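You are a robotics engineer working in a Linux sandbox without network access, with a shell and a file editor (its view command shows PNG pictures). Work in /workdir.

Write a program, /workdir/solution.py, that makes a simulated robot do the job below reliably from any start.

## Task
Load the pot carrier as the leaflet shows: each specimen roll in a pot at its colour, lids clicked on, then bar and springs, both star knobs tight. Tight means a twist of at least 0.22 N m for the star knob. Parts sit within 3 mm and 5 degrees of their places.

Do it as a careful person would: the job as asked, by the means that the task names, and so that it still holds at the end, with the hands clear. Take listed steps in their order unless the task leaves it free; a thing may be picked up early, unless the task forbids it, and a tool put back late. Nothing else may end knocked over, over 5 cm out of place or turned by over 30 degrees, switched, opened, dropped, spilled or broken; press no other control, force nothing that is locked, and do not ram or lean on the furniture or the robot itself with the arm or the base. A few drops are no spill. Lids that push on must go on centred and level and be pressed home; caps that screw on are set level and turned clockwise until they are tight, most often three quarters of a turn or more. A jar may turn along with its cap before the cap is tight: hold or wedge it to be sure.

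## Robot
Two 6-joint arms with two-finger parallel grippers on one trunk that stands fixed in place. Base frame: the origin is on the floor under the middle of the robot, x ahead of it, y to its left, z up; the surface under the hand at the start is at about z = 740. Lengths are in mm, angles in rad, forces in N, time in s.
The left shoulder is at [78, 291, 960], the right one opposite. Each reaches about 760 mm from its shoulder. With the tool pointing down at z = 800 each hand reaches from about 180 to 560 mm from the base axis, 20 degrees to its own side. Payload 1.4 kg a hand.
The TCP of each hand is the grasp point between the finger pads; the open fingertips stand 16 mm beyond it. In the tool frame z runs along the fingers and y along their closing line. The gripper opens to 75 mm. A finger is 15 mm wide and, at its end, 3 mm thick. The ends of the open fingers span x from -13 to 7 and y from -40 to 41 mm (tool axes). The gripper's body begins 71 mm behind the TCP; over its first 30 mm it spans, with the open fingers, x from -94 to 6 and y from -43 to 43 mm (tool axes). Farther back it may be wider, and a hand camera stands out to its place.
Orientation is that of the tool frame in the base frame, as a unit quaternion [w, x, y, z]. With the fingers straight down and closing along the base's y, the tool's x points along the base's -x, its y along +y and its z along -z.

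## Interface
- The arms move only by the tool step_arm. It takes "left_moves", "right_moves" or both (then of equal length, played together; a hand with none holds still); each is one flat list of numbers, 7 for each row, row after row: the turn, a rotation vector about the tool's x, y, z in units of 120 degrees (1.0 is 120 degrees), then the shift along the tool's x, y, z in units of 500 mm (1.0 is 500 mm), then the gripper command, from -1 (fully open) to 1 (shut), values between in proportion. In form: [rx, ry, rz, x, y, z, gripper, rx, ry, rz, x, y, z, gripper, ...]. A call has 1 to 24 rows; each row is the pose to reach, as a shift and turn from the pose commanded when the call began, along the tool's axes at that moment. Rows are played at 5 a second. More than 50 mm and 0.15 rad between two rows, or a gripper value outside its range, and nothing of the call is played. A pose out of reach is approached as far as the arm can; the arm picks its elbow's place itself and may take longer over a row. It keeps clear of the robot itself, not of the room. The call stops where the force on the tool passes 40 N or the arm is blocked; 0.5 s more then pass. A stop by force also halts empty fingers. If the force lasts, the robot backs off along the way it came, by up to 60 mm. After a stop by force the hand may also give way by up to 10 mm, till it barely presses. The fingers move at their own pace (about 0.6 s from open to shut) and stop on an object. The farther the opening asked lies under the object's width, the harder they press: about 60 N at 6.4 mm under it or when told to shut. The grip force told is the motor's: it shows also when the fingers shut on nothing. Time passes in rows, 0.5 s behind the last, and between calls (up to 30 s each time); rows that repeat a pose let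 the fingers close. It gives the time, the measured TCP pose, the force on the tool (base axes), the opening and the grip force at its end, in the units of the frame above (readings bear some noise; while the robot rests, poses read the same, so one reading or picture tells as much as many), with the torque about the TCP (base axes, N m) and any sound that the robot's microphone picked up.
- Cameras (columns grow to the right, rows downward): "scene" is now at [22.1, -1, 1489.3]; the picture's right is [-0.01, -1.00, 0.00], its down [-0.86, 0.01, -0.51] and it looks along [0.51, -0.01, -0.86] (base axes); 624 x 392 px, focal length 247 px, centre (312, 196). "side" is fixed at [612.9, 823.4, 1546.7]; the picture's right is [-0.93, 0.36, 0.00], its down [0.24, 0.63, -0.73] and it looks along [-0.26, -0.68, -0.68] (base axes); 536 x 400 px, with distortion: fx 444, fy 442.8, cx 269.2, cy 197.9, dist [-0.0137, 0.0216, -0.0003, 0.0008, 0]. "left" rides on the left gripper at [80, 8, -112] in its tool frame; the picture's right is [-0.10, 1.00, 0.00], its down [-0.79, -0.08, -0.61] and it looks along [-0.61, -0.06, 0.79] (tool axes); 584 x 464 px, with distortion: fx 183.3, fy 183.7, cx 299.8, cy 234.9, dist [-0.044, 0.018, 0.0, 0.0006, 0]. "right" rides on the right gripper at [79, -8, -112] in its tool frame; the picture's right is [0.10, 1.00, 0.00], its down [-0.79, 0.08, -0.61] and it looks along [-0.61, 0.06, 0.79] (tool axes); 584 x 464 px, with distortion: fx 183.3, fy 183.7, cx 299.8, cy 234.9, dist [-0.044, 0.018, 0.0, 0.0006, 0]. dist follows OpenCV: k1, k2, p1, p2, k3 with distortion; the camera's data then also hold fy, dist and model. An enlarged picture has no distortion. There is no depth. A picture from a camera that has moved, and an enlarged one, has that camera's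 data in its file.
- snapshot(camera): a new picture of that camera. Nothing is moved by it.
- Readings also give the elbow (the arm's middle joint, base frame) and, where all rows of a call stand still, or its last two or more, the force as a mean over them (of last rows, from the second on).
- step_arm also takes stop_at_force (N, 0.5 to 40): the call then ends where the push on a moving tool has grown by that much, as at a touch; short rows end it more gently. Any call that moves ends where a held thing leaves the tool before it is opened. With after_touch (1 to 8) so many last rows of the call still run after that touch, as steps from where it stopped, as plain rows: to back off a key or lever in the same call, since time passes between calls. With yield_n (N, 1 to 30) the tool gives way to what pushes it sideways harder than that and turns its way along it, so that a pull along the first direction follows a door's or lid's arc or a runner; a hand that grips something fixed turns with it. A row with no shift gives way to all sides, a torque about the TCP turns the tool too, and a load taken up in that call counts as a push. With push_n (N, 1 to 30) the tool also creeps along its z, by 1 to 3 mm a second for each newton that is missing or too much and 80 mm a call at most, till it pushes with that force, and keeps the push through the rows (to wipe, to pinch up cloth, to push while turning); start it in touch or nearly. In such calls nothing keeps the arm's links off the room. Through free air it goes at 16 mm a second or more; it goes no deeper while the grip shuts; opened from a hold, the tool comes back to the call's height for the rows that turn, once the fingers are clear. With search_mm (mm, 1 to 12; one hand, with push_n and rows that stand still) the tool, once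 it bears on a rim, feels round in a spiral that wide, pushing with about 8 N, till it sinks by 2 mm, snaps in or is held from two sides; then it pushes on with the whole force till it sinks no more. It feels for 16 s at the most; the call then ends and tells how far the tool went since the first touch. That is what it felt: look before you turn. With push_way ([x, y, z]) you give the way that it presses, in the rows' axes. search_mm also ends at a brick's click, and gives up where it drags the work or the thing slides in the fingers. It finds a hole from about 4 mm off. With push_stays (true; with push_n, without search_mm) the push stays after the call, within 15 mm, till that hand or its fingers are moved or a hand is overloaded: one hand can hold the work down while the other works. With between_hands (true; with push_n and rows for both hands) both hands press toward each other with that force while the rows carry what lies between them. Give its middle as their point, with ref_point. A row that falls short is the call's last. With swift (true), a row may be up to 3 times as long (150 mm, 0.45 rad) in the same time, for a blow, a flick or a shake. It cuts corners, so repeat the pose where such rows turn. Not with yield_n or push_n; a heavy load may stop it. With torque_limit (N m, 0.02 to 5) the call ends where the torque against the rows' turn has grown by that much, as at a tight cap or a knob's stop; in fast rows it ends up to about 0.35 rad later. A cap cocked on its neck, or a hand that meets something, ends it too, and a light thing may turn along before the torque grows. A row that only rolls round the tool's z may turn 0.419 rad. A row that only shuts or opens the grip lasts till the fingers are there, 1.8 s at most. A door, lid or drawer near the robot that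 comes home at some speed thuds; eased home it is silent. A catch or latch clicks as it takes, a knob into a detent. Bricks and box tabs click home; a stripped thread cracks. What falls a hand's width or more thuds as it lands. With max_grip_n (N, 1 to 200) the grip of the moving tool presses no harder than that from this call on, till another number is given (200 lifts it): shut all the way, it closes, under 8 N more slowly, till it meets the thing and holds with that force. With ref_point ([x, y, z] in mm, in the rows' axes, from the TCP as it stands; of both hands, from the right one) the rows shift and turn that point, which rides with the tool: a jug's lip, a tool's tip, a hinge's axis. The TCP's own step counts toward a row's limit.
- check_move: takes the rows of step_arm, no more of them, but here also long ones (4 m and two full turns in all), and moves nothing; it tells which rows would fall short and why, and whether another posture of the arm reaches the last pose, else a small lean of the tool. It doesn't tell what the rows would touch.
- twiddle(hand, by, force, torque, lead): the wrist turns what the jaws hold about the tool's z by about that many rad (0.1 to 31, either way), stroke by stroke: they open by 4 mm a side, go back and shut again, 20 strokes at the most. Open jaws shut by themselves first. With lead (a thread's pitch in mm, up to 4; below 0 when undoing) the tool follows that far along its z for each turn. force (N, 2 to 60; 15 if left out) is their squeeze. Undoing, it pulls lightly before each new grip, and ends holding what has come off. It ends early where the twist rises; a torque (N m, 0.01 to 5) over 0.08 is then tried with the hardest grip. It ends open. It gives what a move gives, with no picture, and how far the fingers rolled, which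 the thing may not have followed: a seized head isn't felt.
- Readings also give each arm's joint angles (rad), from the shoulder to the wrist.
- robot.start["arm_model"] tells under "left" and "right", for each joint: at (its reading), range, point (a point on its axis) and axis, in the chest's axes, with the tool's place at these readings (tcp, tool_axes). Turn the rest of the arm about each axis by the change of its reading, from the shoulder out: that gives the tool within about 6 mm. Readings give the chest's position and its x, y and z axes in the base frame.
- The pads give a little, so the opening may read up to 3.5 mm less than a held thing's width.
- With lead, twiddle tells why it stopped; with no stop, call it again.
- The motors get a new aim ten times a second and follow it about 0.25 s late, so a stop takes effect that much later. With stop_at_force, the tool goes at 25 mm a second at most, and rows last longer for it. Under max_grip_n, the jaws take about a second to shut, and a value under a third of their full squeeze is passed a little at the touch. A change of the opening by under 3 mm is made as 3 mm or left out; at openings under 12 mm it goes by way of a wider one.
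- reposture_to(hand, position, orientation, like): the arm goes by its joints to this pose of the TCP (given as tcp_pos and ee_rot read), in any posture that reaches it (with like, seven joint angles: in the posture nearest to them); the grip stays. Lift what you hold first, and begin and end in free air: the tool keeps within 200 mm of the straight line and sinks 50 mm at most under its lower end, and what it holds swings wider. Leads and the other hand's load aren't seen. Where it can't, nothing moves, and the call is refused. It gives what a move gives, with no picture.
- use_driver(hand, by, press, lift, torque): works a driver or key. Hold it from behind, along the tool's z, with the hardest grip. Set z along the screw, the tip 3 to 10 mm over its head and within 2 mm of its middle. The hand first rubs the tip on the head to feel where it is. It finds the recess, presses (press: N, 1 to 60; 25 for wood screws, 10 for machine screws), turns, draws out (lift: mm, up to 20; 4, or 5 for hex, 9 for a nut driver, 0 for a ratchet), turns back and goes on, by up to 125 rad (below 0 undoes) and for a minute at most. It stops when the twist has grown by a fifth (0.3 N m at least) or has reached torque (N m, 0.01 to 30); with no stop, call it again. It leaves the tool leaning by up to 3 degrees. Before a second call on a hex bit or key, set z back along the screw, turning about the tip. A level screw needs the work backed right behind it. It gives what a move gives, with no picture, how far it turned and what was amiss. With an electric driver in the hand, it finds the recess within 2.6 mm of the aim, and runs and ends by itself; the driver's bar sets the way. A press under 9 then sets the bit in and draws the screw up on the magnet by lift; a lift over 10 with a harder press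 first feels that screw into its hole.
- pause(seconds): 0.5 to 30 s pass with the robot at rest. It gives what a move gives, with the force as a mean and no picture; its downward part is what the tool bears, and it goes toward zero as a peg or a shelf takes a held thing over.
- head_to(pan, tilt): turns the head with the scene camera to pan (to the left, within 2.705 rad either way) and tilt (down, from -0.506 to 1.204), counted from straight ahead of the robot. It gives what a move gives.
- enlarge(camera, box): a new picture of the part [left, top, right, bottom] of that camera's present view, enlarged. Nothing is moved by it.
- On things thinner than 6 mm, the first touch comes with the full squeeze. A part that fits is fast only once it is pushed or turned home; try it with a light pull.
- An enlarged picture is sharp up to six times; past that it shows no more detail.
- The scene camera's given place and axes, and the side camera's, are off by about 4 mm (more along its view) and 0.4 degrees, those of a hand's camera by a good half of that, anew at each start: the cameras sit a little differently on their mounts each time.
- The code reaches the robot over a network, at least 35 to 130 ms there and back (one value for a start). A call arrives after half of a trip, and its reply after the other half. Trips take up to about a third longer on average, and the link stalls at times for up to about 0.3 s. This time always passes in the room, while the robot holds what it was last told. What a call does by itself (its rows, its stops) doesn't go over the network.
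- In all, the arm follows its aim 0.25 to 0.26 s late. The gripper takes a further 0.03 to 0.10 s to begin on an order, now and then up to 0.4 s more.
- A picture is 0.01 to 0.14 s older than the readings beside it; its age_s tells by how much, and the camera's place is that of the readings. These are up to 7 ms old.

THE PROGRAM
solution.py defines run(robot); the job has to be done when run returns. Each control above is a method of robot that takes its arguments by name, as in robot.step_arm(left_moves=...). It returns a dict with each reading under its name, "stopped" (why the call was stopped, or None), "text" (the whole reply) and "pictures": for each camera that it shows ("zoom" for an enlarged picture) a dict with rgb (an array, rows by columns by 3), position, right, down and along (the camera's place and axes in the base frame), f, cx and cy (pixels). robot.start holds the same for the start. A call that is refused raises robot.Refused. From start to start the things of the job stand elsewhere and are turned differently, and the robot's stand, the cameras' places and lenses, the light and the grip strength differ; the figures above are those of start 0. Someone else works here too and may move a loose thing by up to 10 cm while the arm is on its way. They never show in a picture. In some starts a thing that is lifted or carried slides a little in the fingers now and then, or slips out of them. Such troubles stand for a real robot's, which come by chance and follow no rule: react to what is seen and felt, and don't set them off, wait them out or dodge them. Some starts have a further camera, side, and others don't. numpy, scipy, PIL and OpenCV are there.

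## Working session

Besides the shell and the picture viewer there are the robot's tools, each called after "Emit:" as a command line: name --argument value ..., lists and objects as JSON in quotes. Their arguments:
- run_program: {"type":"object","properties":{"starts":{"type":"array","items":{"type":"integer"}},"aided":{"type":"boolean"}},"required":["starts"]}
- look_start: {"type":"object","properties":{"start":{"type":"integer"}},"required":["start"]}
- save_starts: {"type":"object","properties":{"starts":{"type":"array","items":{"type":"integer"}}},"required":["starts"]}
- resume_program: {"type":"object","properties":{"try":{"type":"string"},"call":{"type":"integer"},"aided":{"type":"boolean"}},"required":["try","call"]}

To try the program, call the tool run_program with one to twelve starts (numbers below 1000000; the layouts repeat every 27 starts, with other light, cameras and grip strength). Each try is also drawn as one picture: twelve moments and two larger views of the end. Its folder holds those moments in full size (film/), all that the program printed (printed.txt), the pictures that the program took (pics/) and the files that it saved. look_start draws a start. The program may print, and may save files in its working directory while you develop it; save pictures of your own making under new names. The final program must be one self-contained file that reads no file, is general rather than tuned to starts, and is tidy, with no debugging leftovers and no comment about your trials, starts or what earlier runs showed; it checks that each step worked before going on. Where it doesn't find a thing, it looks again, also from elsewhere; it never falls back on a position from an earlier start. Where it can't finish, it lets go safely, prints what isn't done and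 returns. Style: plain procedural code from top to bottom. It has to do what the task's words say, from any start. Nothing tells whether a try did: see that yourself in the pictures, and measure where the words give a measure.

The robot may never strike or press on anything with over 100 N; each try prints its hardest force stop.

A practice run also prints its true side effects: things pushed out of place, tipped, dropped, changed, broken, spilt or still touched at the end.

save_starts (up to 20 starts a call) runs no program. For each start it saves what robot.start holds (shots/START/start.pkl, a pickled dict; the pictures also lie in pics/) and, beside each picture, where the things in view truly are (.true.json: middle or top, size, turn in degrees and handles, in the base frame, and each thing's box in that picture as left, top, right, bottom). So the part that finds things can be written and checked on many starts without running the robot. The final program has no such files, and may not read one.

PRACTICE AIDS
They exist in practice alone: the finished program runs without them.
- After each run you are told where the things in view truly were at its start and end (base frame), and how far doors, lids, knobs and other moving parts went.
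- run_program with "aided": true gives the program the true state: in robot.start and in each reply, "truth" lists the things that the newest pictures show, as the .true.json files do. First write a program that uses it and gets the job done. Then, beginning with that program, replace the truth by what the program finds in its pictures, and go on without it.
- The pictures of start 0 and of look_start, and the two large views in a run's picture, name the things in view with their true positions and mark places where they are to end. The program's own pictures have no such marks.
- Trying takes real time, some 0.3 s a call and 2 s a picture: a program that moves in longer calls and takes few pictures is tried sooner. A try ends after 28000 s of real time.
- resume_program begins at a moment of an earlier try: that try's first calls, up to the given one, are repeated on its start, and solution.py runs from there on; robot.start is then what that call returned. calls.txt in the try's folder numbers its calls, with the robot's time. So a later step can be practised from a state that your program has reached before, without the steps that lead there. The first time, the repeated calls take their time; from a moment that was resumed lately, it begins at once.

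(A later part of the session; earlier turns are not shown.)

View /workdir/m.png

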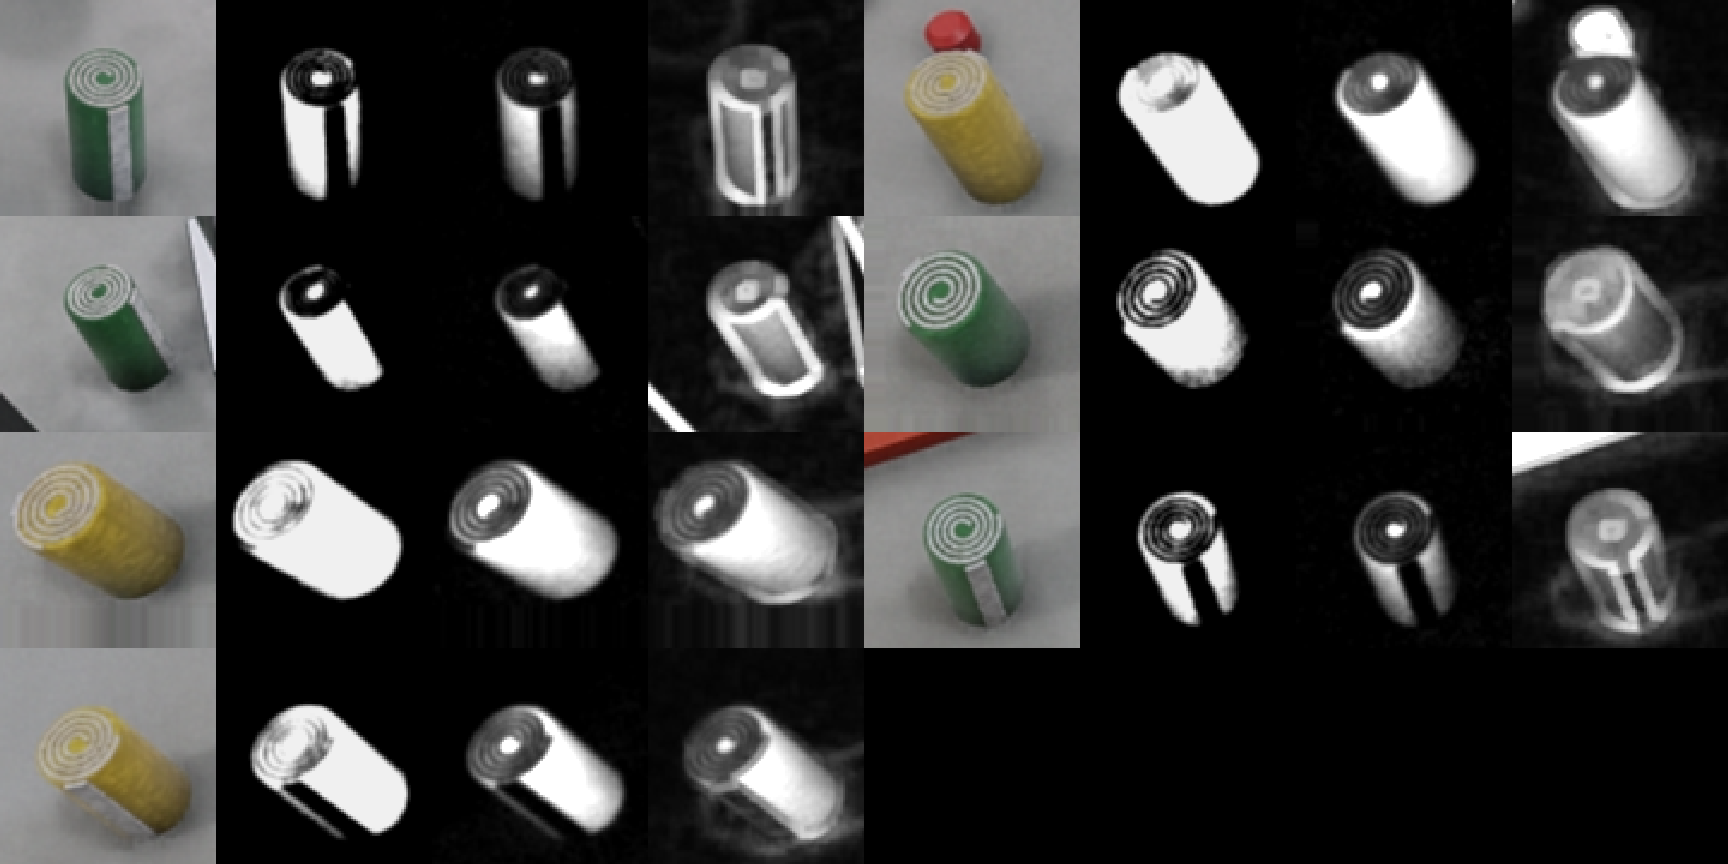

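```bash
cd /workdir && wc -l src/*.py dev/*.py
```

```text
   139 src/a_geometry.py
   125 src/b_models.py
   445 src/c_estimate.py
   182 src/d_search.py
   285 src/e_plan.py
   207 src/f_motion.py
    93 src/g_survey.py
   211 src/h_handle.py
   245 src/i_job.py
     9 dev/ba2.py
    18 dev/barr.py
    15 dev/cand.py
    19 dev/cars.py
    11 dev/clut.py
    54 dev/debug.py
    17 dev/det.py
    14 dev/det2.py
    25 dev/exp1.py
    44 dev/exp2.py
    29 dev/exp3.py
    20 dev/exp4.py
    24 dev/exp5.py
    27 dev/exp6.py
    44 dev/exp_base.py
    28 dev/feat.py
    45 dev/fing.py
    29 dev/fitk.py
    36 dev/fitk2.py
    67 dev/fitk3.py
    18 dev/fitk4.py
    18 dev/fitk5.py
    10 dev/fv.py
    30 dev/geo0.py
     9 dev/geo1.py
    69 dev/geo2.py
    20 dev/gview.py
    16 dev/gview2.py
    15 dev/hub.py
    17 dev/k0.py
    53 dev/kin.py
    11 dev/knoblog.py
    32 dev/lay2.py
    50 dev/lib.py
    10 dev/mont.py
    11 dev/plan2.py
    32 dev/plantest.py
    33 dev/poses.py
    10 dev/runstat.py
     8 dev/rv.py
   104 dev/sfm.py
    14 dev/t1.py
     3 dev/v1.py
    19 dev/v2.py
     8 dev/v3.py
    12 dev/v4.py
  3139 total
```

```bash
cd /workdir && cat src/a_geometry.py src/b_models.py
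```

```text
import itertools

import cv2
import numpy as np
from scipy.spatial.transform import Rotation

cv2.setNumThreads(1)


def require(condition, trouble):
    """Break off the present step unless a condition holds."""
    if not condition:
        raise RuntimeError(trouble)


# ----------------------------------------------------------------------------
# Frames and arm kinematics (mm, rad)
# ----------------------------------------------------------------------------

SIDE = {"left": 1, "right": -1}
TABLE = 740.0
UP = np.array([0.0, 0.0, 1.0])
POINT_DOWN = np.diag([-1.0, 1.0, -1.0])
LINKS = np.array([[20, 0, 0], [0, 0, 264], [245, 0, 60], [0, 0, -74.07], [0, 0, 0], [-44, 0, -166.23]])
JOINT_AXES = (2, 1, 1, 1, 0, 2)
JOINT_LOW = np.array([-2.5, -1.536, -1.536, -3.107, -1.536, -2.059])
JOINT_HIGH = np.array([2.5, 2.059, 1.483, -0.035, 1.536, 2.059])


def turn(axis, angle):
    c, s = np.cos(angle), np.sin(angle)
    if axis == 0:
        return np.array([[1, 0, 0], [0, c, -s], [0, s, c]])
    if axis == 1:
        return np.array([[c, 0, s], [0, 1, 0], [-s, 0, c]])
    return np.array([[c, -s, 0], [s, c, 0], [0, 0, 1]])


def pose(rotation=np.eye(3), position=(0, 0, 0)):
    result = np.eye(4)
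    result[:3, :3], result[:3, 3] = rotation, position
    return result


def shift(x=0.0, y=0.0, z=0.0):
    return pose(position=(x, y, z))


def inverse(frame):
    return pose(frame[:3, :3].T, -frame[:3, :3].T @ frame[:3, 3])


def apply(frame, points):
    return np.asarray(points, float) @ frame[:3, :3].T + frame[:3, 3]


def unit(vector):
    return vector / (np.linalg.norm(vector, axis=-1, keepdims=True) + 1e-12)


def rotation_of(vector):
    return cv2.Rodrigues(np.array(vector, float))[0]


def vector_of(rotation):
    return Rotation.from_matrix(rotation).as_rotvec()


def small_pose(values):
    return pose(rotation_of(values[3:]), values[:3])


def wrap(angle):
    return (angle + np.pi) % (2 * np.pi) - np.pi


def shoulder(hand):
    return np.array([60.0, 300.0 * SIDE[hand], 960.0])


def bearing(hand, point):
    """Direction in which the arm has to swing to point at a place."""
    return np.arctan2(point[1] - shoulder(hand)[1], point[0] - shoulder(hand)[0])


def chain(hand, q):
    """Tool pose, and a point on and the direction of each joint's axis."""
    point, rotation, points, axes = shoulder(hand), np.eye(3), [], []
    for angle, axis, link in zip(q, JOINT_AXES, LINKS):
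        points.append(point)
        axes.append(rotation[:, axis])
        rotation = rotation @ turn(axis, angle)
        point = point + rotation @ link
    return pose(rotation @ POINT_DOWN, point), np.array(points), np.array(axes)


def forward(hand, q):
    return chain(hand, q)[0]


def solve_joints(hand, tool):
    """Joint angles for a tool pose, or None where the arm is too short."""
    rotation = tool[:3, :3] @ POINT_DOWN
    wrist = tool[:3, 3] - rotation @ LINKS[5] - shoulder(hand)
    yaw = np.arctan2(wrist[1], wrist[0])
    local = turn(2, -yaw) @ rotation
    pitch = np.arctan2(local[0, 2], local[2, 2])
    reach = turn(2, -yaw) @ wrist - turn(1, pitch) @ LINKS[3] - LINKS[0]
    upper, lower = LINKS[1, 2], np.hypot(LINKS[2, 0], LINKS[2, 2])
    cosine = (reach @ reach - upper**2 - lower**2) / (2 * upper * lower)
    if abs(cosine) > 1:
        return None
    bend = np.arccos(cosine)
    lift = np.arctan2(reach[0], reach[2]) - np.arctan2(lower * np.sin(bend), upper + lower * np.cos(bend))
    elbow = bend - np.arctan2(LINKS[2, 0], LINKS[2, 2])
    swing = -np.arcsin(np.clip(local[1, 2], -1, 1))
    return np.array([yaw, lift, elbow, pitch - lift - elbow, swing, np.arctan2(local[1, 0], local[1, 1])])


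def joint_room(q):
    """Angle left before the nearest joint stop; negative beyond it."""
    return -1.0 if q is None else float(np.min(np.minimum(q - JOINT_LOW, JOINT_HIGH - q)))


def hand_pose(position, yaw, lean=0.0, cant=0.0):
    """Tool pointing down, leaning about its closing line towards yaw, canted about the line it faces along."""
    return pose(turn(2, yaw) @ turn(0, cant) @ turn(1, -lean) @ POINT_DOWN, position)


def gravity_torques(tool, points, axes, load):
    """Torque (N m) that the links' weight and a load (kg) put on each joint."""
    centres = np.array([(points[1] + points[2]) / 2, (points[2] + points[3]) / 2, points[3], points[4],
                        apply(tool, [-34, 0, -96]), tool[:3, 3]])
    masses = np.array([1.2, 1.0, 0.35, 0.35, 0.75, load])
    carried = masses * (np.array([1, 2, 3, 4, 5, 5]) >= np.arange(6)[:, None])
    lever = carried @ centres - carried.sum(1)[:, None] * points
    return 9.81e-3 * (axes[:, 1] * lever[:, 0] - axes[:, 0] * lever[:, 1])


# ----------------------------------------------------------------------------
# Shapes of the parts and of the gripper
# ----------------------------------------------------------------------------

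COLOURS = ("red", "yellow", "green", "blue")
PLATE_TOP, RING_TOP, POST_SHOULDER, POST_TOP = 12.0, 30.0, 98.0, 144.0
ROLL_SEAT, LID_SEAT = 4.0, 71.0  # over the pot's foot
BAR_SEAT, SPRING_SEAT, KNOB_SEAT, THREAD_START = 99.0, 113.0, 133.5, 139.0  # over the bench
RING_X = (-108.0, -36.0, 36.0, 108.0)
POST_X = (-165.0, 165.0)
LABEL_Y = -42.0
SIZE = {  # radius, height
    "pot": (23.0, 80.0), "roll": (15.4, 63.0), "lid": (27.0, 16.0),
    "spring": (8.6, 20.0), "knob": (17.5, 25.0), "bar": (14.0, 14.0),
}
TILTS = {"pot": (0, 90, 180), "roll": (0, 90), "lid": (0, 90, 180), "spring": (0, 90), "knob": (0, 60, 90, 180)}  # at rest
HAND_CAMERA = {}


def circle(radius, z, x=0.0, y=0.0, count=48):
    angles = np.arange(count) * 2 * np.pi / count
    return np.c_[x + radius * np.cos(angles), y + radius * np.sin(angles), np.full(count, float(z))]


def lathe(profile, x=0.0, y=0.0):
    return np.vstack([circle(radius, z, x, y) for radius, z in profile])


def block(xs, ys, zs):
    return np.array(list(itertools.product(xs, ys, zs)), float)


def shape(points, channel, sign=1, error=0.15, covers=()):
    """A convex outline; sign tells if the channel is higher inside (1), or may be higher on either side (0)."""
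    return {"points": points, "channel": channel, "sign": sign, "error": error, "covers": covers,
            "flat": np.ptp(points[:, 2]) == 0}


def shapes_of(kind, colours):
    """The outlines by which a part is seen, in its own frame; the first is the one that it is searched by."""
    if kind == "carrier":
        labels = [block((x - 20, x + 20), (LABEL_Y - 7, LABEL_Y + 7), [PLATE_TOP + 0.1]) for x in RING_X]
        post = [(4, POST_SHOULDER), (4, POST_TOP - 1.3), (2.7, POST_TOP)]
        return ([shape(label, colour) for label, colour in zip(labels, colours)]
                + [shape(circle(4.35, 14, x, y), "dark", 1, 0.3) for x in (-172, 172) for y in (-41, 28)]
                + [shape(circle(radius, 29.7, x), "dark", 0, 0.3) for x in RING_X for radius in (25.2, 28.8)]
                + [shape(lathe(post, x), "dark", 0, 0.2) for x in POST_X])
    if kind == "fingertips":
        tip = np.array([[5.4, 37.45, 16], [6.1, 40.2, 15.9], [-7.1, 37.65, 16.8], [-31.3, 38.5, -10], [1.3, 47.3, 0]])
        return [shape(tip * [1, side, 1], "dark") for side in (-1, 1)]
    if kind == "bar":
        return ([shape(block((-182, 182), (-14, 14), (0, 14)), "red")]
                + [shape(circle(5, 14, x), "dark") for x in POST_X])
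    if kind == "pot":
        return [shape(circle(20.2, 79.3), "dark"), shape(lathe([(22.3, 0), (22.9, 0.7), (22.9, 79.3), (22.3, 80)]), "dark", 0, 0.3)]
    if kind == "lid":
        return [shape(lathe([(27, 0.7), (27, 14.6), (25.8, 16)]), "teal")]
    if kind == "roll":
        return [shape(lathe([(15.6, 0), (15.6, 63)]), "pale " + colours[0], 1, 0.6)]
    if kind == "spring":
        return [shape(lathe([(8.6, 1.6), (8.6, 18.4)]), "yellow", 1, 0.3)]
    return [shape(lathe([(15.6, 12.3), (16.8, 13.8), (16.8, 23.7), (15.7, 25)]), "dark", 1, 0.8),
            shape(lathe([(10.05, 0), (10.05, 12)]), "dark", covers=solids_of(kind)[1:])]


def solids_of(kind):
    """Upright cylinders (x, y, radius, bottom, top) and boxes (low corner, high corner) that fill a part."""
    if kind == "carrier":
        return ([(x, 0, 29, PLATE_TOP, RING_TOP) for x in RING_X]
                + [(x, 0, 7, PLATE_TOP, POST_SHOULDER) for x in POST_X]
                + [(x, 0, 4, POST_SHOULDER, POST_TOP) for x in POST_X] + [((-185, -55, 0), (185, 38, PLATE_TOP))])
    if kind == "fingertips":
        return []
    if kind == "bar":
        return [((-182, -14, 0), (182, 14, 14))]
    if kind == "knob":
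        return [(0, 0, 10, 0, 12), (0, 0, 18, 12, 25)]
    return [(0, 0, SIZE[kind][0], 0, SIZE[kind][1])]


def corners_of(solid, swell=0.0):
    """Points that span a solid, swollen to all sides."""
    if len(solid) == 2:
        return block(*[(low - swell, high + swell) for low, high in zip(*solid)])
    x, y, radius, bottom, top = solid
    return lathe([(radius + swell, bottom - swell), (radius + swell, top + swell)], x, y)


def solid_distance(solid, points):
    """Signed distance of points from a solid, all in the solid's frame."""
    if len(solid) == 2:
        beyond = np.maximum(solid[0] - points, points - solid[1])
    else:
        x, y, radius, bottom, top = solid
        beyond = np.stack([np.hypot(points[..., 0] - x, points[..., 1] - y) - radius,
                           np.maximum(bottom - points[..., 2], points[..., 2] - top)], -1)
    return np.sqrt(np.square(np.maximum(beyond, 0)).sum(-1)) + np.minimum(beyond.max(-1), 0)


def on_bench(place, yaw=0.0):
    return pose(turn(2, yaw), [place[0], place[1], TABLE])


def resting(kind, place, yaw=0.0, tilt=0):
    """The pose of a part on the bench with its middle over a place, its top tilted by so many degrees towards yaw."""
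    frame = pose(turn(2, yaw) @ turn(1, np.radians(tilt))) @ shift(z=-SIZE[kind][1] / 2)
    lowest = min(apply(frame, corners_of(solid))[:, 2].min() for solid in solids_of(kind))
    return shift(place[0], place[1], TABLE - lowest) @ frame


# Sections of a finger: tool z, least and greatest tool x, thickness.
FINGER = np.array([[16, -7, 6, 3], [0, -22, 6, 9], [-10, -31, 7, 14], [-30, -47, 7, 21],
                   [-42, -62, 7, 23], [-50, -94, 7, 24], [-66, -94, 7, 24]], float)


def gripper_pieces(opening):
    """Convex pieces of the fingers and the gripper's body, in the tool frame."""
    pieces = [block((-94, 6), (-44, 44), (-86, -60)), lathe([(30, -80), (30, -200)], -44)]
    for side in (-1, 1):
        sections = [block((low, high), (side * opening / 2, side * (opening / 2 + thick)), [z])
                    for z, low, high, thick in FINGER]
        pieces += [np.vstack(pair) for pair in zip(sections, sections[1:])]
    return pieces
```

```bash
cd /workdir && cat src/c_estimate.py
```

```text
# ----------------------------------------------------------------------------
# What is known: one Kalman filter over the arms' errors, the cameras' mounts
# and the pose of every part
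# ----------------------------------------------------------------------------

FLEX = np.radians([0, 0.05, 0.025, 0.45, 1.15, 0])  # rad per N m of gravity torque
BACKLASH = np.radians([0.11, 0, 0, 0, 0, 0])  # gravity takes it up in the other joints
PLAY = np.radians([0.06, 0.045, 0.045, 0.08, 0.1, 0.07])  # what is left unexplained in each joint
BASE_PITCH = np.radians(-0.8)
MID_REACH = np.radians([0, 46, -35, -11, 0, 0])
ON_TABLE = np.array([1, 1, 0, 0, 0, 0.0])

belief = {}  # mean, covariance and the named slots in them
arms = {}  # per hand: joint angles as read, opening, load and the pose last commanded
things = {}  # per part: kind, the frame it hangs on, its nominal pose there, its shapes


def start_belief():
    """At first only this is known: a hand may be turned by degrees, but at mid reach its TCP reads nearly true."""
    belief.update(mean=np.zeros(0), cov=np.zeros((0, 0)), slots={})
    things.clear()
    set_slot("scene", [3, 3, 6, 0.007, 0.007, 0.007])
    for hand in SIDE:
        set_slot((hand, "base"), [30, 30, 30, 0.003, 0.007, 0.003])
        set_slot((hand, "offset"), np.radians([0.5, 0.5, 0.4, 3, 2.2, 1.6]))
        set_slot((hand, "flex"), np.radians([0, 0.015, 0.025, 0.12, 0.35, 0]))
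        set_slot((hand, "play"), PLAY)
        set_slot((hand, "mount"), [2, 2.5, 3.5, 0.003, 0.003, 0.003])
        value((hand, "base"))[4] = BASE_PITCH
        tool, rate = tool_frame(hand, MID_REACH)
        rows = twist_rows(np.tile(tool[:3, 3], (3, 1)), np.eye(3)) @ rate / 3.0
        correct((belief["mean"], belief["cov"]), rows.T @ rows, rows.T @ (forward(hand, MID_REACH) - tool)[:3, 3] / 3.0)


def set_slot(name, sigmas):
    """Start six values afresh at zero, with these spreads and tied to nothing."""
    if name not in belief["slots"]:
        size = len(belief["mean"])
        belief["slots"][name] = slice(size, size + 6)
        belief["mean"] = np.pad(belief["mean"], (0, 6))
        belief["cov"] = np.pad(belief["cov"], (0, 6))
    slot = belief["slots"][name]
    belief["mean"][slot] = belief["cov"][slot] = belief["cov"][:, slot] = 0
    belief["cov"][slot, slot] = np.diag(np.square(sigmas))


def loosen(name, sigmas):
    slot = belief["slots"][name]
    belief["cov"][slot, slot] += np.diag(np.square(sigmas))


def value(name):
    return belief["mean"][belief["slots"][name]]


def joint_errors(hand, q):
    """True minus read joint angles, and the gravity torques behind the flex."""
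    torques = gravity_torques(*chain(hand, q), arms[hand]["load"])
    return value((hand, "offset")) + (FLEX + value((hand, "flex"))) * torques, torques


def attach(parent, parent_rate, nominal, name):
    """A frame that hangs on another by the six values of a slot, and its twist per unit of the belief."""
    frame = parent @ nominal @ small_pose(value(name))
    axes, rate = frame[:3, :3], parent_rate.copy()
    slot = belief["slots"][name]
    rate[:3, slot] += np.hstack([(parent @ nominal)[:3, :3], np.cross(frame[:3, 3], axes.T).T])
    rate[3:, slot.start + 3:slot.stop] += axes
    return frame, rate


def base_error(hand):
    return shift(*shoulder(hand)) @ small_pose(value((hand, "base"))) @ shift(*-shoulder(hand))


def tool_pose(hand, q):
    """Where the tool truly is when the joints truly stand at q."""
    return base_error(hand) @ forward(hand, q)


def joints_for(hand, tool):
    """The true joint angles for a true tool pose, or None where the arm is too short."""
    return solve_joints(hand, inverse(base_error(hand)) @ tool)


def tool_frame(hand, q):
    """Believed pose of a tool at these readings, and its twist per unit of the belief."""
    errors, torques = joint_errors(hand, q)
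    tool, points, axes = chain(hand, q + errors + value((hand, "play")))
    base, rate = attach(*frame_of(None), shift(*shoulder(hand)), (hand, "base"))
    points, axes = apply(base, points - shoulder(hand)), axes @ base[:3, :3].T
    screws = np.hstack([np.cross(points, axes), axes]).T
    rate[:, belief["slots"][hand, "offset"]] = rate[:, belief["slots"][hand, "play"]] = screws
    rate[:, belief["slots"][hand, "flex"]] = screws * torques
    return base_error(hand) @ tool, rate


def frame_of(name):
    """Believed pose of the base (None), a tool or a part, and its twist per unit of the belief."""
    if name is None:
        return np.eye(4), np.zeros((6, len(belief["mean"])))
    if name in SIDE:
        return tool_frame(name, arms[name]["q"])
    return attach(*frame_of(things[name]["parent"]), things[name]["nominal"], name)


def where(name):
    if name in things:
        return where(things[name]["parent"]) @ things[name]["nominal"] @ small_pose(value(name))
    return np.eye(4) if name is None else frame_of(name)[0]


def middle_of(name):
    return apply(where(name), [0, 0, SIZE[things[name]["kind"]][1] / 2])


def tilt_of(name):
    """How far (degrees) a part's axis is from upright."""
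    return np.degrees(np.arccos(np.clip(where(name)[2, 2], -1, 1)))


def camera_frame(view):
    """Believed pose of a picture's camera and its twist; a kept picture, with no camera named, has a fixed pose."""
    if view["camera"] in SIDE:
        return attach(*frame_of(view["camera"]), HAND_CAMERA[view["camera"]], (view["camera"], "mount"))
    if view["camera"] == "scene":
        return attach(*frame_of(None), view["pose"], "scene")
    return view["pose"], frame_of(None)[1]


def put(name, parent, nominal, sigmas):
    """Believe a part to be at this pose in its parent's frame."""
    things[name].update(parent=parent, nominal=nominal)
    set_slot(name, sigmas)


def add_thing(name, kind, frame, colours=()):
    things[name] = {"kind": kind, "colours": colours, "shapes": shapes_of(kind, colours), "solids": solids_of(kind)}
    put(name, None, frame, np.zeros(6))


def unsettle(name, spread, turning=0.0):
    """Allow that a loose part has slid and turned; one that lies on something else may also have tilted."""
    frame, slot = where(name), belief["slots"][name]
    raised = min(apply(frame, corners_of(solid))[:, 2].min() for solid in things[name]["solids"]) > TABLE + 0.5
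    sigmas = [spread, spread, raised * spread, raised * spread / 30, raised * spread / 30, spread / 150 + turning]
    root = np.kron(np.eye(2), frame[:3, :3].T) * sigmas
    belief["cov"][slot, slot] += root @ root.T


def note_joints(hand, read):
    """Take in new motor angles; the links follow after their backlash, and what was learnt about their play fades."""
    q = np.clip(arms[hand]["q"], read - BACKLASH, read + BACKLASH)
    travel, slot = np.abs(q - arms[hand]["q"]), belief["slots"][hand, "play"]
    kept = np.exp(-travel / 0.15)
    belief["mean"][slot] *= kept
    belief["cov"][slot] *= kept[:, None]
    belief["cov"][:, slot] *= kept
    loosen((hand, "play"), np.sqrt((1 - kept**2) * PLAY**2 + np.minimum(travel / 2, 0.4 * PLAY) ** 2 * kept**2))
    arms[hand].update(q=q, read=read)


def correct(prior, information, pull):
    """Set the belief to the prior corrected by a measurement, linearised at the present mean."""
    mean, cov = prior
    posterior = np.linalg.solve(np.eye(len(mean)) + cov @ information, cov)
    belief["cov"] = (posterior + posterior.T) / 2
    belief["mean"] = mean + belief["cov"] @ (pull + information @ (belief["mean"] - mean))


# ----------------------------------------------------------------------------
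# Pictures: outlines of the known shapes are fitted to colour edges
# ----------------------------------------------------------------------------

SIZE_ERROR = 0.3  # mm by which a whole outline may look too large or too small


def make_view(camera, picture):
    """A picture with its lens, scaled so that the grey bench reads 1 in each colour."""
    rgb = picture["rgb"].astype(np.float32)
    sample = rgb[::4, ::4].reshape(-1, 3) + 1
    sample = sample[sample.mean(1) > 0.55 * np.percentile(sample.mean(1), 80)]
    grey = np.ones(3)
    for spread in (0.3, 0.15, 0.08):
        scaled = sample / grey
        plain = np.ptp(scaled, axis=1) < spread * scaled.mean(1)
        grey = np.median(sample[plain], 0) if plain.sum() > 50 else grey
    axes = np.array([picture["right"], picture["down"], picture["along"]]).T
    return {"camera": camera, "rgb": rgb / (grey if grey.max() > 1 else 128).astype(np.float32), "channels": {},
            "pose": pose(Rotation.from_matrix(axes).as_matrix(), picture["position"]),
            "focal": np.array([picture["f"], picture.get("fy", picture["f"])]),
            "centre": np.array([picture["cx"], picture["cy"]]) - 0.5,
            "dist": np.array(picture.get("dist", np.zeros(5)), float), "size": np.array(rgb.shape[1::-1])}


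def channel(view, name):
    """How strongly each pixel shows a colour, darkness or any pattern; about 0 on the bench."""
    if name not in view["channels"]:
        red, green, blue = cv2.split(cv2.GaussianBlur(view["rgb"], (0, 0), 0.6))
        light, window = (red + green + blue) / 3, np.ones((5, 5))
        chroma = {"red": lambda: red - np.maximum(green, blue),
                  "yellow": lambda: np.minimum(red, green) - blue,
                  "green": lambda: 1.5 * (green - np.maximum(red, blue)),
                  "blue": lambda: 1.3 * (blue - np.maximum(red, green)),
                  "teal": lambda: 1.3 * (np.minimum(green, blue) - red)}
        if name in chroma:
            image = np.clip(chroma[name]() / (0.4 + 0.6 * light), 0, 0.9)
        elif name == "dark":
            image = 1 - np.maximum(np.maximum(red, green), blue)
        elif name == "busy":
            image = np.maximum(1 - (cv2.erode(light, window) + 0.1) / (cv2.dilate(light, window) + 0.1),
                               np.ptp([red, green, blue], axis=0) / (light + 0.2))
        else:
            image = np.clip(3 * channel(view, name.removeprefix("pale ")) - 0.1, 0, 0.4)
        view["channels"][name] = image
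    return view["channels"][name]


def to_pixels(view, local):
    """Pixels of points given in the camera's frame."""
    flat = local[..., :2] / np.maximum(local[..., 2:], 1.0)
    k1, k2, p1, p2, k3 = view["dist"]
    x, y = flat[..., 0], flat[..., 1]
    r2 = np.minimum(x * x + y * y, 5.0)
    radial = 1 + r2 * (k1 + r2 * (k2 + r2 * k3))
    bent = np.stack([x * radial + 2 * p1 * x * y + p2 * (r2 + 2 * x * x),
                     y * radial + p1 * (r2 + 2 * y * y) + 2 * p2 * x * y], -1)
    return bent * view["focal"] + view["centre"]


def on_level(view, camera, pixels, z):
    """Where the rays through these pixels meet a level plane; NaN for rays that miss it."""
    lens = np.array([[view["focal"][0], 0, view["centre"][0]], [0, view["focal"][1], view["centre"][1]], [0, 0, 1]])
    flat = cv2.undistortPoints(np.array(pixels, float).reshape(-1, 1, 2), lens, view["dist"]).reshape(-1, 2)
    rays = np.c_[flat, np.ones(len(flat))] @ camera[:3, :3].T
    length = (z - camera[2, 3]) / np.minimum(rays[:, 2], -1e-6)
    return camera[:3, 3] + rays * np.where((rays[:, 2] < -0.1) & (length > 0), length, np.nan)[:, None]


def sample_at(image, pixels):
    grid = np.asarray(pixels, np.float32).reshape(-1, pixels.shape[-2], 2)
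    return cv2.remap(image, grid, None, cv2.INTER_LINEAR, borderMode=cv2.BORDER_REPLICATE).reshape(pixels.shape[:-1])


def in_picture(view, pixels, margin=3):
    return np.all((pixels > margin) & (pixels < view["size"] - 1 - margin), -1)


def outline(view, camera, points):
    """Samples along the outline of convex points: their places, pixels, outward normals and pixel gradients."""
    local = apply(inverse(camera), points)
    if local[:, 2].min() < 15:
        return None
    order = cv2.convexHull((1000 * local[:, :2] / local[:, 2:]).astype(np.float32), returnPoints=False).ravel()
    corners = local[np.r_[order, order[0]]]
    run = np.r_[0, np.cumsum(np.linalg.norm(np.diff(corners[:, :2] / corners[:, 2:], axis=0), axis=1))] * view["focal"][0]
    if run[-1] < 14 or len(order) < 3:
        return None
    count = int(np.clip(run[-1] / 4, 16, 110))
    marks = (np.arange(count) + 0.5) * run[-1] / count
    index = np.searchsorted(run, marks) - 1
    share = ((marks - run[index]) / (run[index + 1] - run[index]))[:, None]
    near, far = (1 - share) / corners[index, 2:], share / corners[index + 1, 2:]
    local = (near * corners[index] + far * corners[index + 1]) / (near + far)
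    pixels = to_pixels(view, local)
    slopes = (to_pixels(view, local[:, None] + 0.01 * np.eye(3)) - pixels[:, None]) / 0.01
    along = unit(np.einsum("ni,nij->nj", corners[index + 1] - corners[index], slopes))
    normals = np.c_[along[:, 1], -along[:, 0]]
    return {"places": apply(camera, local), "pixels": pixels, "normals": normals, "depth": local[:, 2],
            "slopes": camera[:3, :3] @ slopes}


def ray_hits(solid, origin, targets, swell):
    """Whether the stretches from origin to each target pass through a solid (all in the solid's frame)."""
    rays = targets - origin
    rays = np.where(np.abs(rays) < 1e-9, 1e-9, rays)
    if len(solid) == 2:
        low, high = (np.array(solid[0]) - swell - origin) / rays, (np.array(solid[1]) + swell - origin) / rays
        enter, leave = np.minimum(low, high).max(1), np.maximum(low, high).min(1)
    else:
        x, y, radius, bottom, top = solid
        offset, square = origin[:2] - (x, y), np.sum(rays[:, :2] ** 2, 1)
        middle = -(rays[:, :2] @ offset) / square
        half = middle**2 - (offset @ offset - (radius + swell) ** 2) / square
        half = np.sqrt(np.maximum(half, 0)) - (half < 0)
        low, high = (bottom - origin[2]) / rays[:, 2], (top + swell - origin[2]) / rays[:, 2]
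        enter, leave = np.maximum(middle - half, np.minimum(low, high)), np.minimum(middle + half, np.maximum(low, high))
    return (enter < leave) & (leave > 0) & ((1 - enter) * np.linalg.norm(rays, axis=1) > 3 * swell + 2)


def paint(mask, view, local):
    """Fill the outline of convex points, given in the camera's frame."""
    local = local[local[:, 2] > 5]
    if len(local) > 2:
        cv2.fillConvexPoly(mask, cv2.convexHull(np.clip(to_pixels(view, local), -3000, 3000).astype(np.int32)), 1)


def robot_mask(view):
    """Pixels in which the robot's own hands or arms may hide the bench."""
    if "mask" in view:
        return view["mask"]
    camera, mask = camera_frame(view)[0], np.zeros(view["size"][::-1], np.uint8)
    for hand in SIDE:
        tool = inverse(camera) @ where(hand)
        for piece in gripper_pieces(arms[hand]["opening"]):
            paint(mask, view, apply(tool, piece))
        if hand != view["camera"]:
            points = chain(hand, arms[hand]["q"])[1]
            joints = apply(inverse(camera), [points[0] - 120 * UP, *points[1:5], apply(where(hand), HAND_CAMERA[hand][:3, 3])])
            for start, end, radius in zip(joints, joints[1:], (55, 58, 52, 70, 26)):
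                if min(start[2], end[2]) > 60:
                    paint(mask, view, np.vstack([circle(radius, 0, count=12) + joint for joint in (start, end)]))
    reach = int(2 + view["focal"][0] * 0.012)
    view["mask"] = cv2.dilate(mask, cv2.getStructuringElement(cv2.MORPH_ELLIPSE, (2 * reach + 1,) * 2))
    return view["mask"]


def visible_outlines(view, names):
    """The outlines of these parts as they should appear, without the samples that something hides."""
    camera, camera_rate = camera_frame(view)
    found = []
    for name in names:
        frame, rate = frame_of(name)
        eye = apply(inverse(frame), camera[:3, 3])
        for form in things[name]["shapes"]:
            edge_on = form["flat"] and unit(eye - form["points"].mean(0))[2] < 0.2
            line = None if edge_on else outline(view, camera, apply(frame, form["points"]))
            if line is not None and in_picture(view, line["pixels"]).sum() > 4:
                line["pixels"] -= 0.5 * form["sign"] * line["normals"]  # blur makes a dark or coloured patch look smaller
                for cover in form["covers"]:
                    line["depth"][ray_hits(cover, eye, apply(inverse(frame), line["places"]), 0.5)] = 0
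                found.append({**line, "thing": name, "shape": form, "rate": rate - camera_rate, "total": len(line["depth"])})
    if not found:
        return found
    places, pixels, depth = (np.concatenate([line[key] for line in found]) for key in ("places", "pixels", "depth"))
    owners = np.concatenate([[line["thing"]] * line["total"] for line in found])
    seen = in_picture(view, pixels) & (depth > 45) & (sample_at(robot_mask(view), pixels) == 0)
    for name in things:
        frame, check = where(name), np.flatnonzero(seen if name == "carrier" else seen & (owners != name))
        origin, targets = apply(inverse(frame), camera[:3, 3]), apply(inverse(frame), places[check])
        for solid in things[name]["solids"]:
            seen[check[ray_hits(solid, origin, targets, -0.8 if name == "carrier" else 1.0)]] = False
    for line, keep in zip(found, np.split(seen, np.cumsum([line["total"] for line in found])[:-1])):
        for key in ("places", "pixels", "normals", "depth", "slopes"):
            line[key] = line[key][keep]
    return [line for line in found if len(line["depth"]) > 4]


def twist_rows(places, gradients):
    return np.c_[gradients, np.cross(places, gradients)]


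def blur_of(view, line):
    """Half the width (px) over which an edge of this outline is judged."""
    return float(np.clip(line["shape"]["error"] * view["focal"][0] / line["depth"].mean(), 1.0, 4.0))


def contrast(view, line, moves):
    """How well an outline, moved by each of these pixel offsets, parts its colour from the surroundings."""
    image, step = channel(view, line["shape"]["channel"]), (0.7 + blur_of(view, line)) * line["normals"]
    pixels = line["pixels"] + moves[:, None]
    drop = sample_at(image, pixels - step) - sample_at(image, pixels + step)
    return np.clip(drop if line["shape"]["sign"] else np.abs(drop), -0.1, 0.35).mean(1) / 0.35


def best_move(view, line, spread):
    """The pixel offset at which an outline fits best, within a covariance, and its score."""
    reach = np.minimum(3.5 * np.sqrt(np.diag(spread)), 110)
    step = max(1.0, reach.max() / 30)
    moves = np.stack(np.meshgrid(*[np.arange(-r, r + step, step) for r in reach]), -1).reshape(-1, 2)
    distance = np.einsum("ni,ij,nj->n", moves, np.linalg.inv(spread), moves)
    moves, distance = moves[distance < 13], distance[distance < 13]
    scores = contrast(view, line, moves)
    best = np.argmax(scores - 0.012 * distance)
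    return moves[best], scores[best]


def align_roughly(view, names):
    """Find whole outlines one by one, each narrowing the search for the next."""
    mean = belief["mean"].copy()
    lines = [line for line in visible_outlines(view, names) if line["shape"]["sign"] > 0 and len(line["depth"]) > 0.45 * line["total"]]
    for line in sorted(lines, key=lambda line: (line["shape"]["channel"] == "dark", line["thing"] != "carrier", line["depth"].mean())):
        rows = twist_rows(np.tile(line["places"].mean(0), (2, 1)), line["slopes"].mean(0).T) @ line["rate"]
        noise = np.eye(2) * (1.0 + 0.01 * np.ptp(line["pixels"], axis=0).max() + blur_of(view, line)) ** 2
        spread = rows @ belief["cov"] @ rows.T + noise
        if np.trace(spread) < 2 * np.trace(noise) or np.trace(spread) > 2 * 70**2:
            continue
        move, score = best_move(view, {**line, "pixels": line["pixels"] + rows @ (belief["mean"] - mean)}, spread)
        if score > 0.4:
            gain = belief["cov"] @ rows.T @ np.linalg.inv(spread)
            belief["mean"] = belief["mean"] + gain @ move
            belief["cov"] = belief["cov"] - gain @ rows @ belief["cov"]


def find_edges(view, line, reach):
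    """Offset along each normal to the best edge within reach (px), and that edge's strength."""
    half = blur_of(view, line)
    steps = np.arange(-int(2 * (reach.max() + half)) - 2, int(2 * (reach.max() + half)) + 3) / 2
    image, along = channel(view, line["shape"]["channel"]), line["normals"][:, ::-1] * [-1, 1]
    pixels = line["pixels"][:, None] + steps[:, None] * line["normals"][:, None]
    profile = np.mean([sample_at(image, pixels + side * along[:, None]) for side in (-1, 0, 1)], 0)
    gap = int(round(2 * half))
    drop = profile[:, :-2 * gap] - profile[:, 2 * gap:]
    drop = cv2.blur(drop, (2 * (gap // 2) - 1, 1))
    drop, steps = (drop * line["shape"]["sign"] if line["shape"]["sign"] else np.abs(drop)), steps[gap:-gap]
    left, middle, right = drop[:, :-2], drop[:, 1:-1], drop[:, 2:]
    peaks = (middle >= left) & (middle > right) & (np.abs(steps[1:-1]) <= reach[:, None])
    worth = np.where(peaks, middle * np.exp(-1.2 * (steps[1:-1] / reach[:, None]) ** 2), -1)
    pick = np.arange(len(drop)), worth.argmax(1)
    fine = (left[pick] - right[pick]) / np.minimum(left[pick] - 2 * middle[pick] + right[pick], -1e-6) / 4
    return steps[1:-1][pick[1]] + np.clip(fine, -0.25, 0.25), np.where(worth[pick] > 0, middle[pick], 0)


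def fit_view(view, names, rounds=4):
    """Correct the belief by one picture; returns per part the share of its outline in view and of that found."""
    prior = belief["mean"].copy(), belief["cov"].copy()
    align_roughly(view, names)
    for number in range(rounds):
        lines = visible_outlines(view, names)
        information, pull = np.zeros_like(belief["cov"]), np.zeros_like(belief["mean"])
        for line in lines:
            rows = twist_rows(line["places"], np.einsum("nij,nj->ni", line["slopes"], line["normals"]))
            noise = np.hypot(0.3, line["shape"]["error"] * view["focal"][0] / line["depth"])
            spread = np.sqrt(np.einsum("ni,ij,nj->n", rows, line["rate"] @ belief["cov"] @ line["rate"].T, rows) + 1e-9)
            slack = np.minimum(np.hypot(spread, noise) + 1.0 * 0.4**number, 12)
            line["offset"], strength = find_edges(view, line, 3 * slack + 0.5)
            faint = 0.12 if line["shape"]["sign"] else 0.05
            line["good"] = (strength > faint) & (np.abs(line["offset"]) < 2.5 * noise + 0.7)
            weights = (strength > faint) / (1 + (line["offset"] / (1.5 * slack)) ** 2) ** 2 / noise**2 * 6 / line["total"]
            line["weights"] = weights = weights * ((strength > faint).mean() > 0.35) * (line["shape"]["sign"] != 0 or number > 0)
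            size_weight = (line["depth"].mean() / view["focal"][0] / SIZE_ERROR) ** 2
            rows_apart = rows - weights @ rows / (weights.sum() + size_weight)
            information += line["rate"].T @ (rows_apart.T * weights @ rows) @ line["rate"]
            pull += line["rate"].T @ (rows_apart.T @ (weights * line["offset"]))
        correct(prior, information, pull)
    view["lines"] = lines
    support = {}
    for name in names:
        own = [line for line in lines if line["thing"] == name]
        own = [line for line in own if line["shape"]["sign"]] if name == "carrier" else own[:1]
        seen = sum(len(line["good"]) for line in own)
        support[name] = (seen / max(sum(line["total"] for line in own), 1), sum(line["good"].sum() for line in own) / max(seen, 1))
    return support
```

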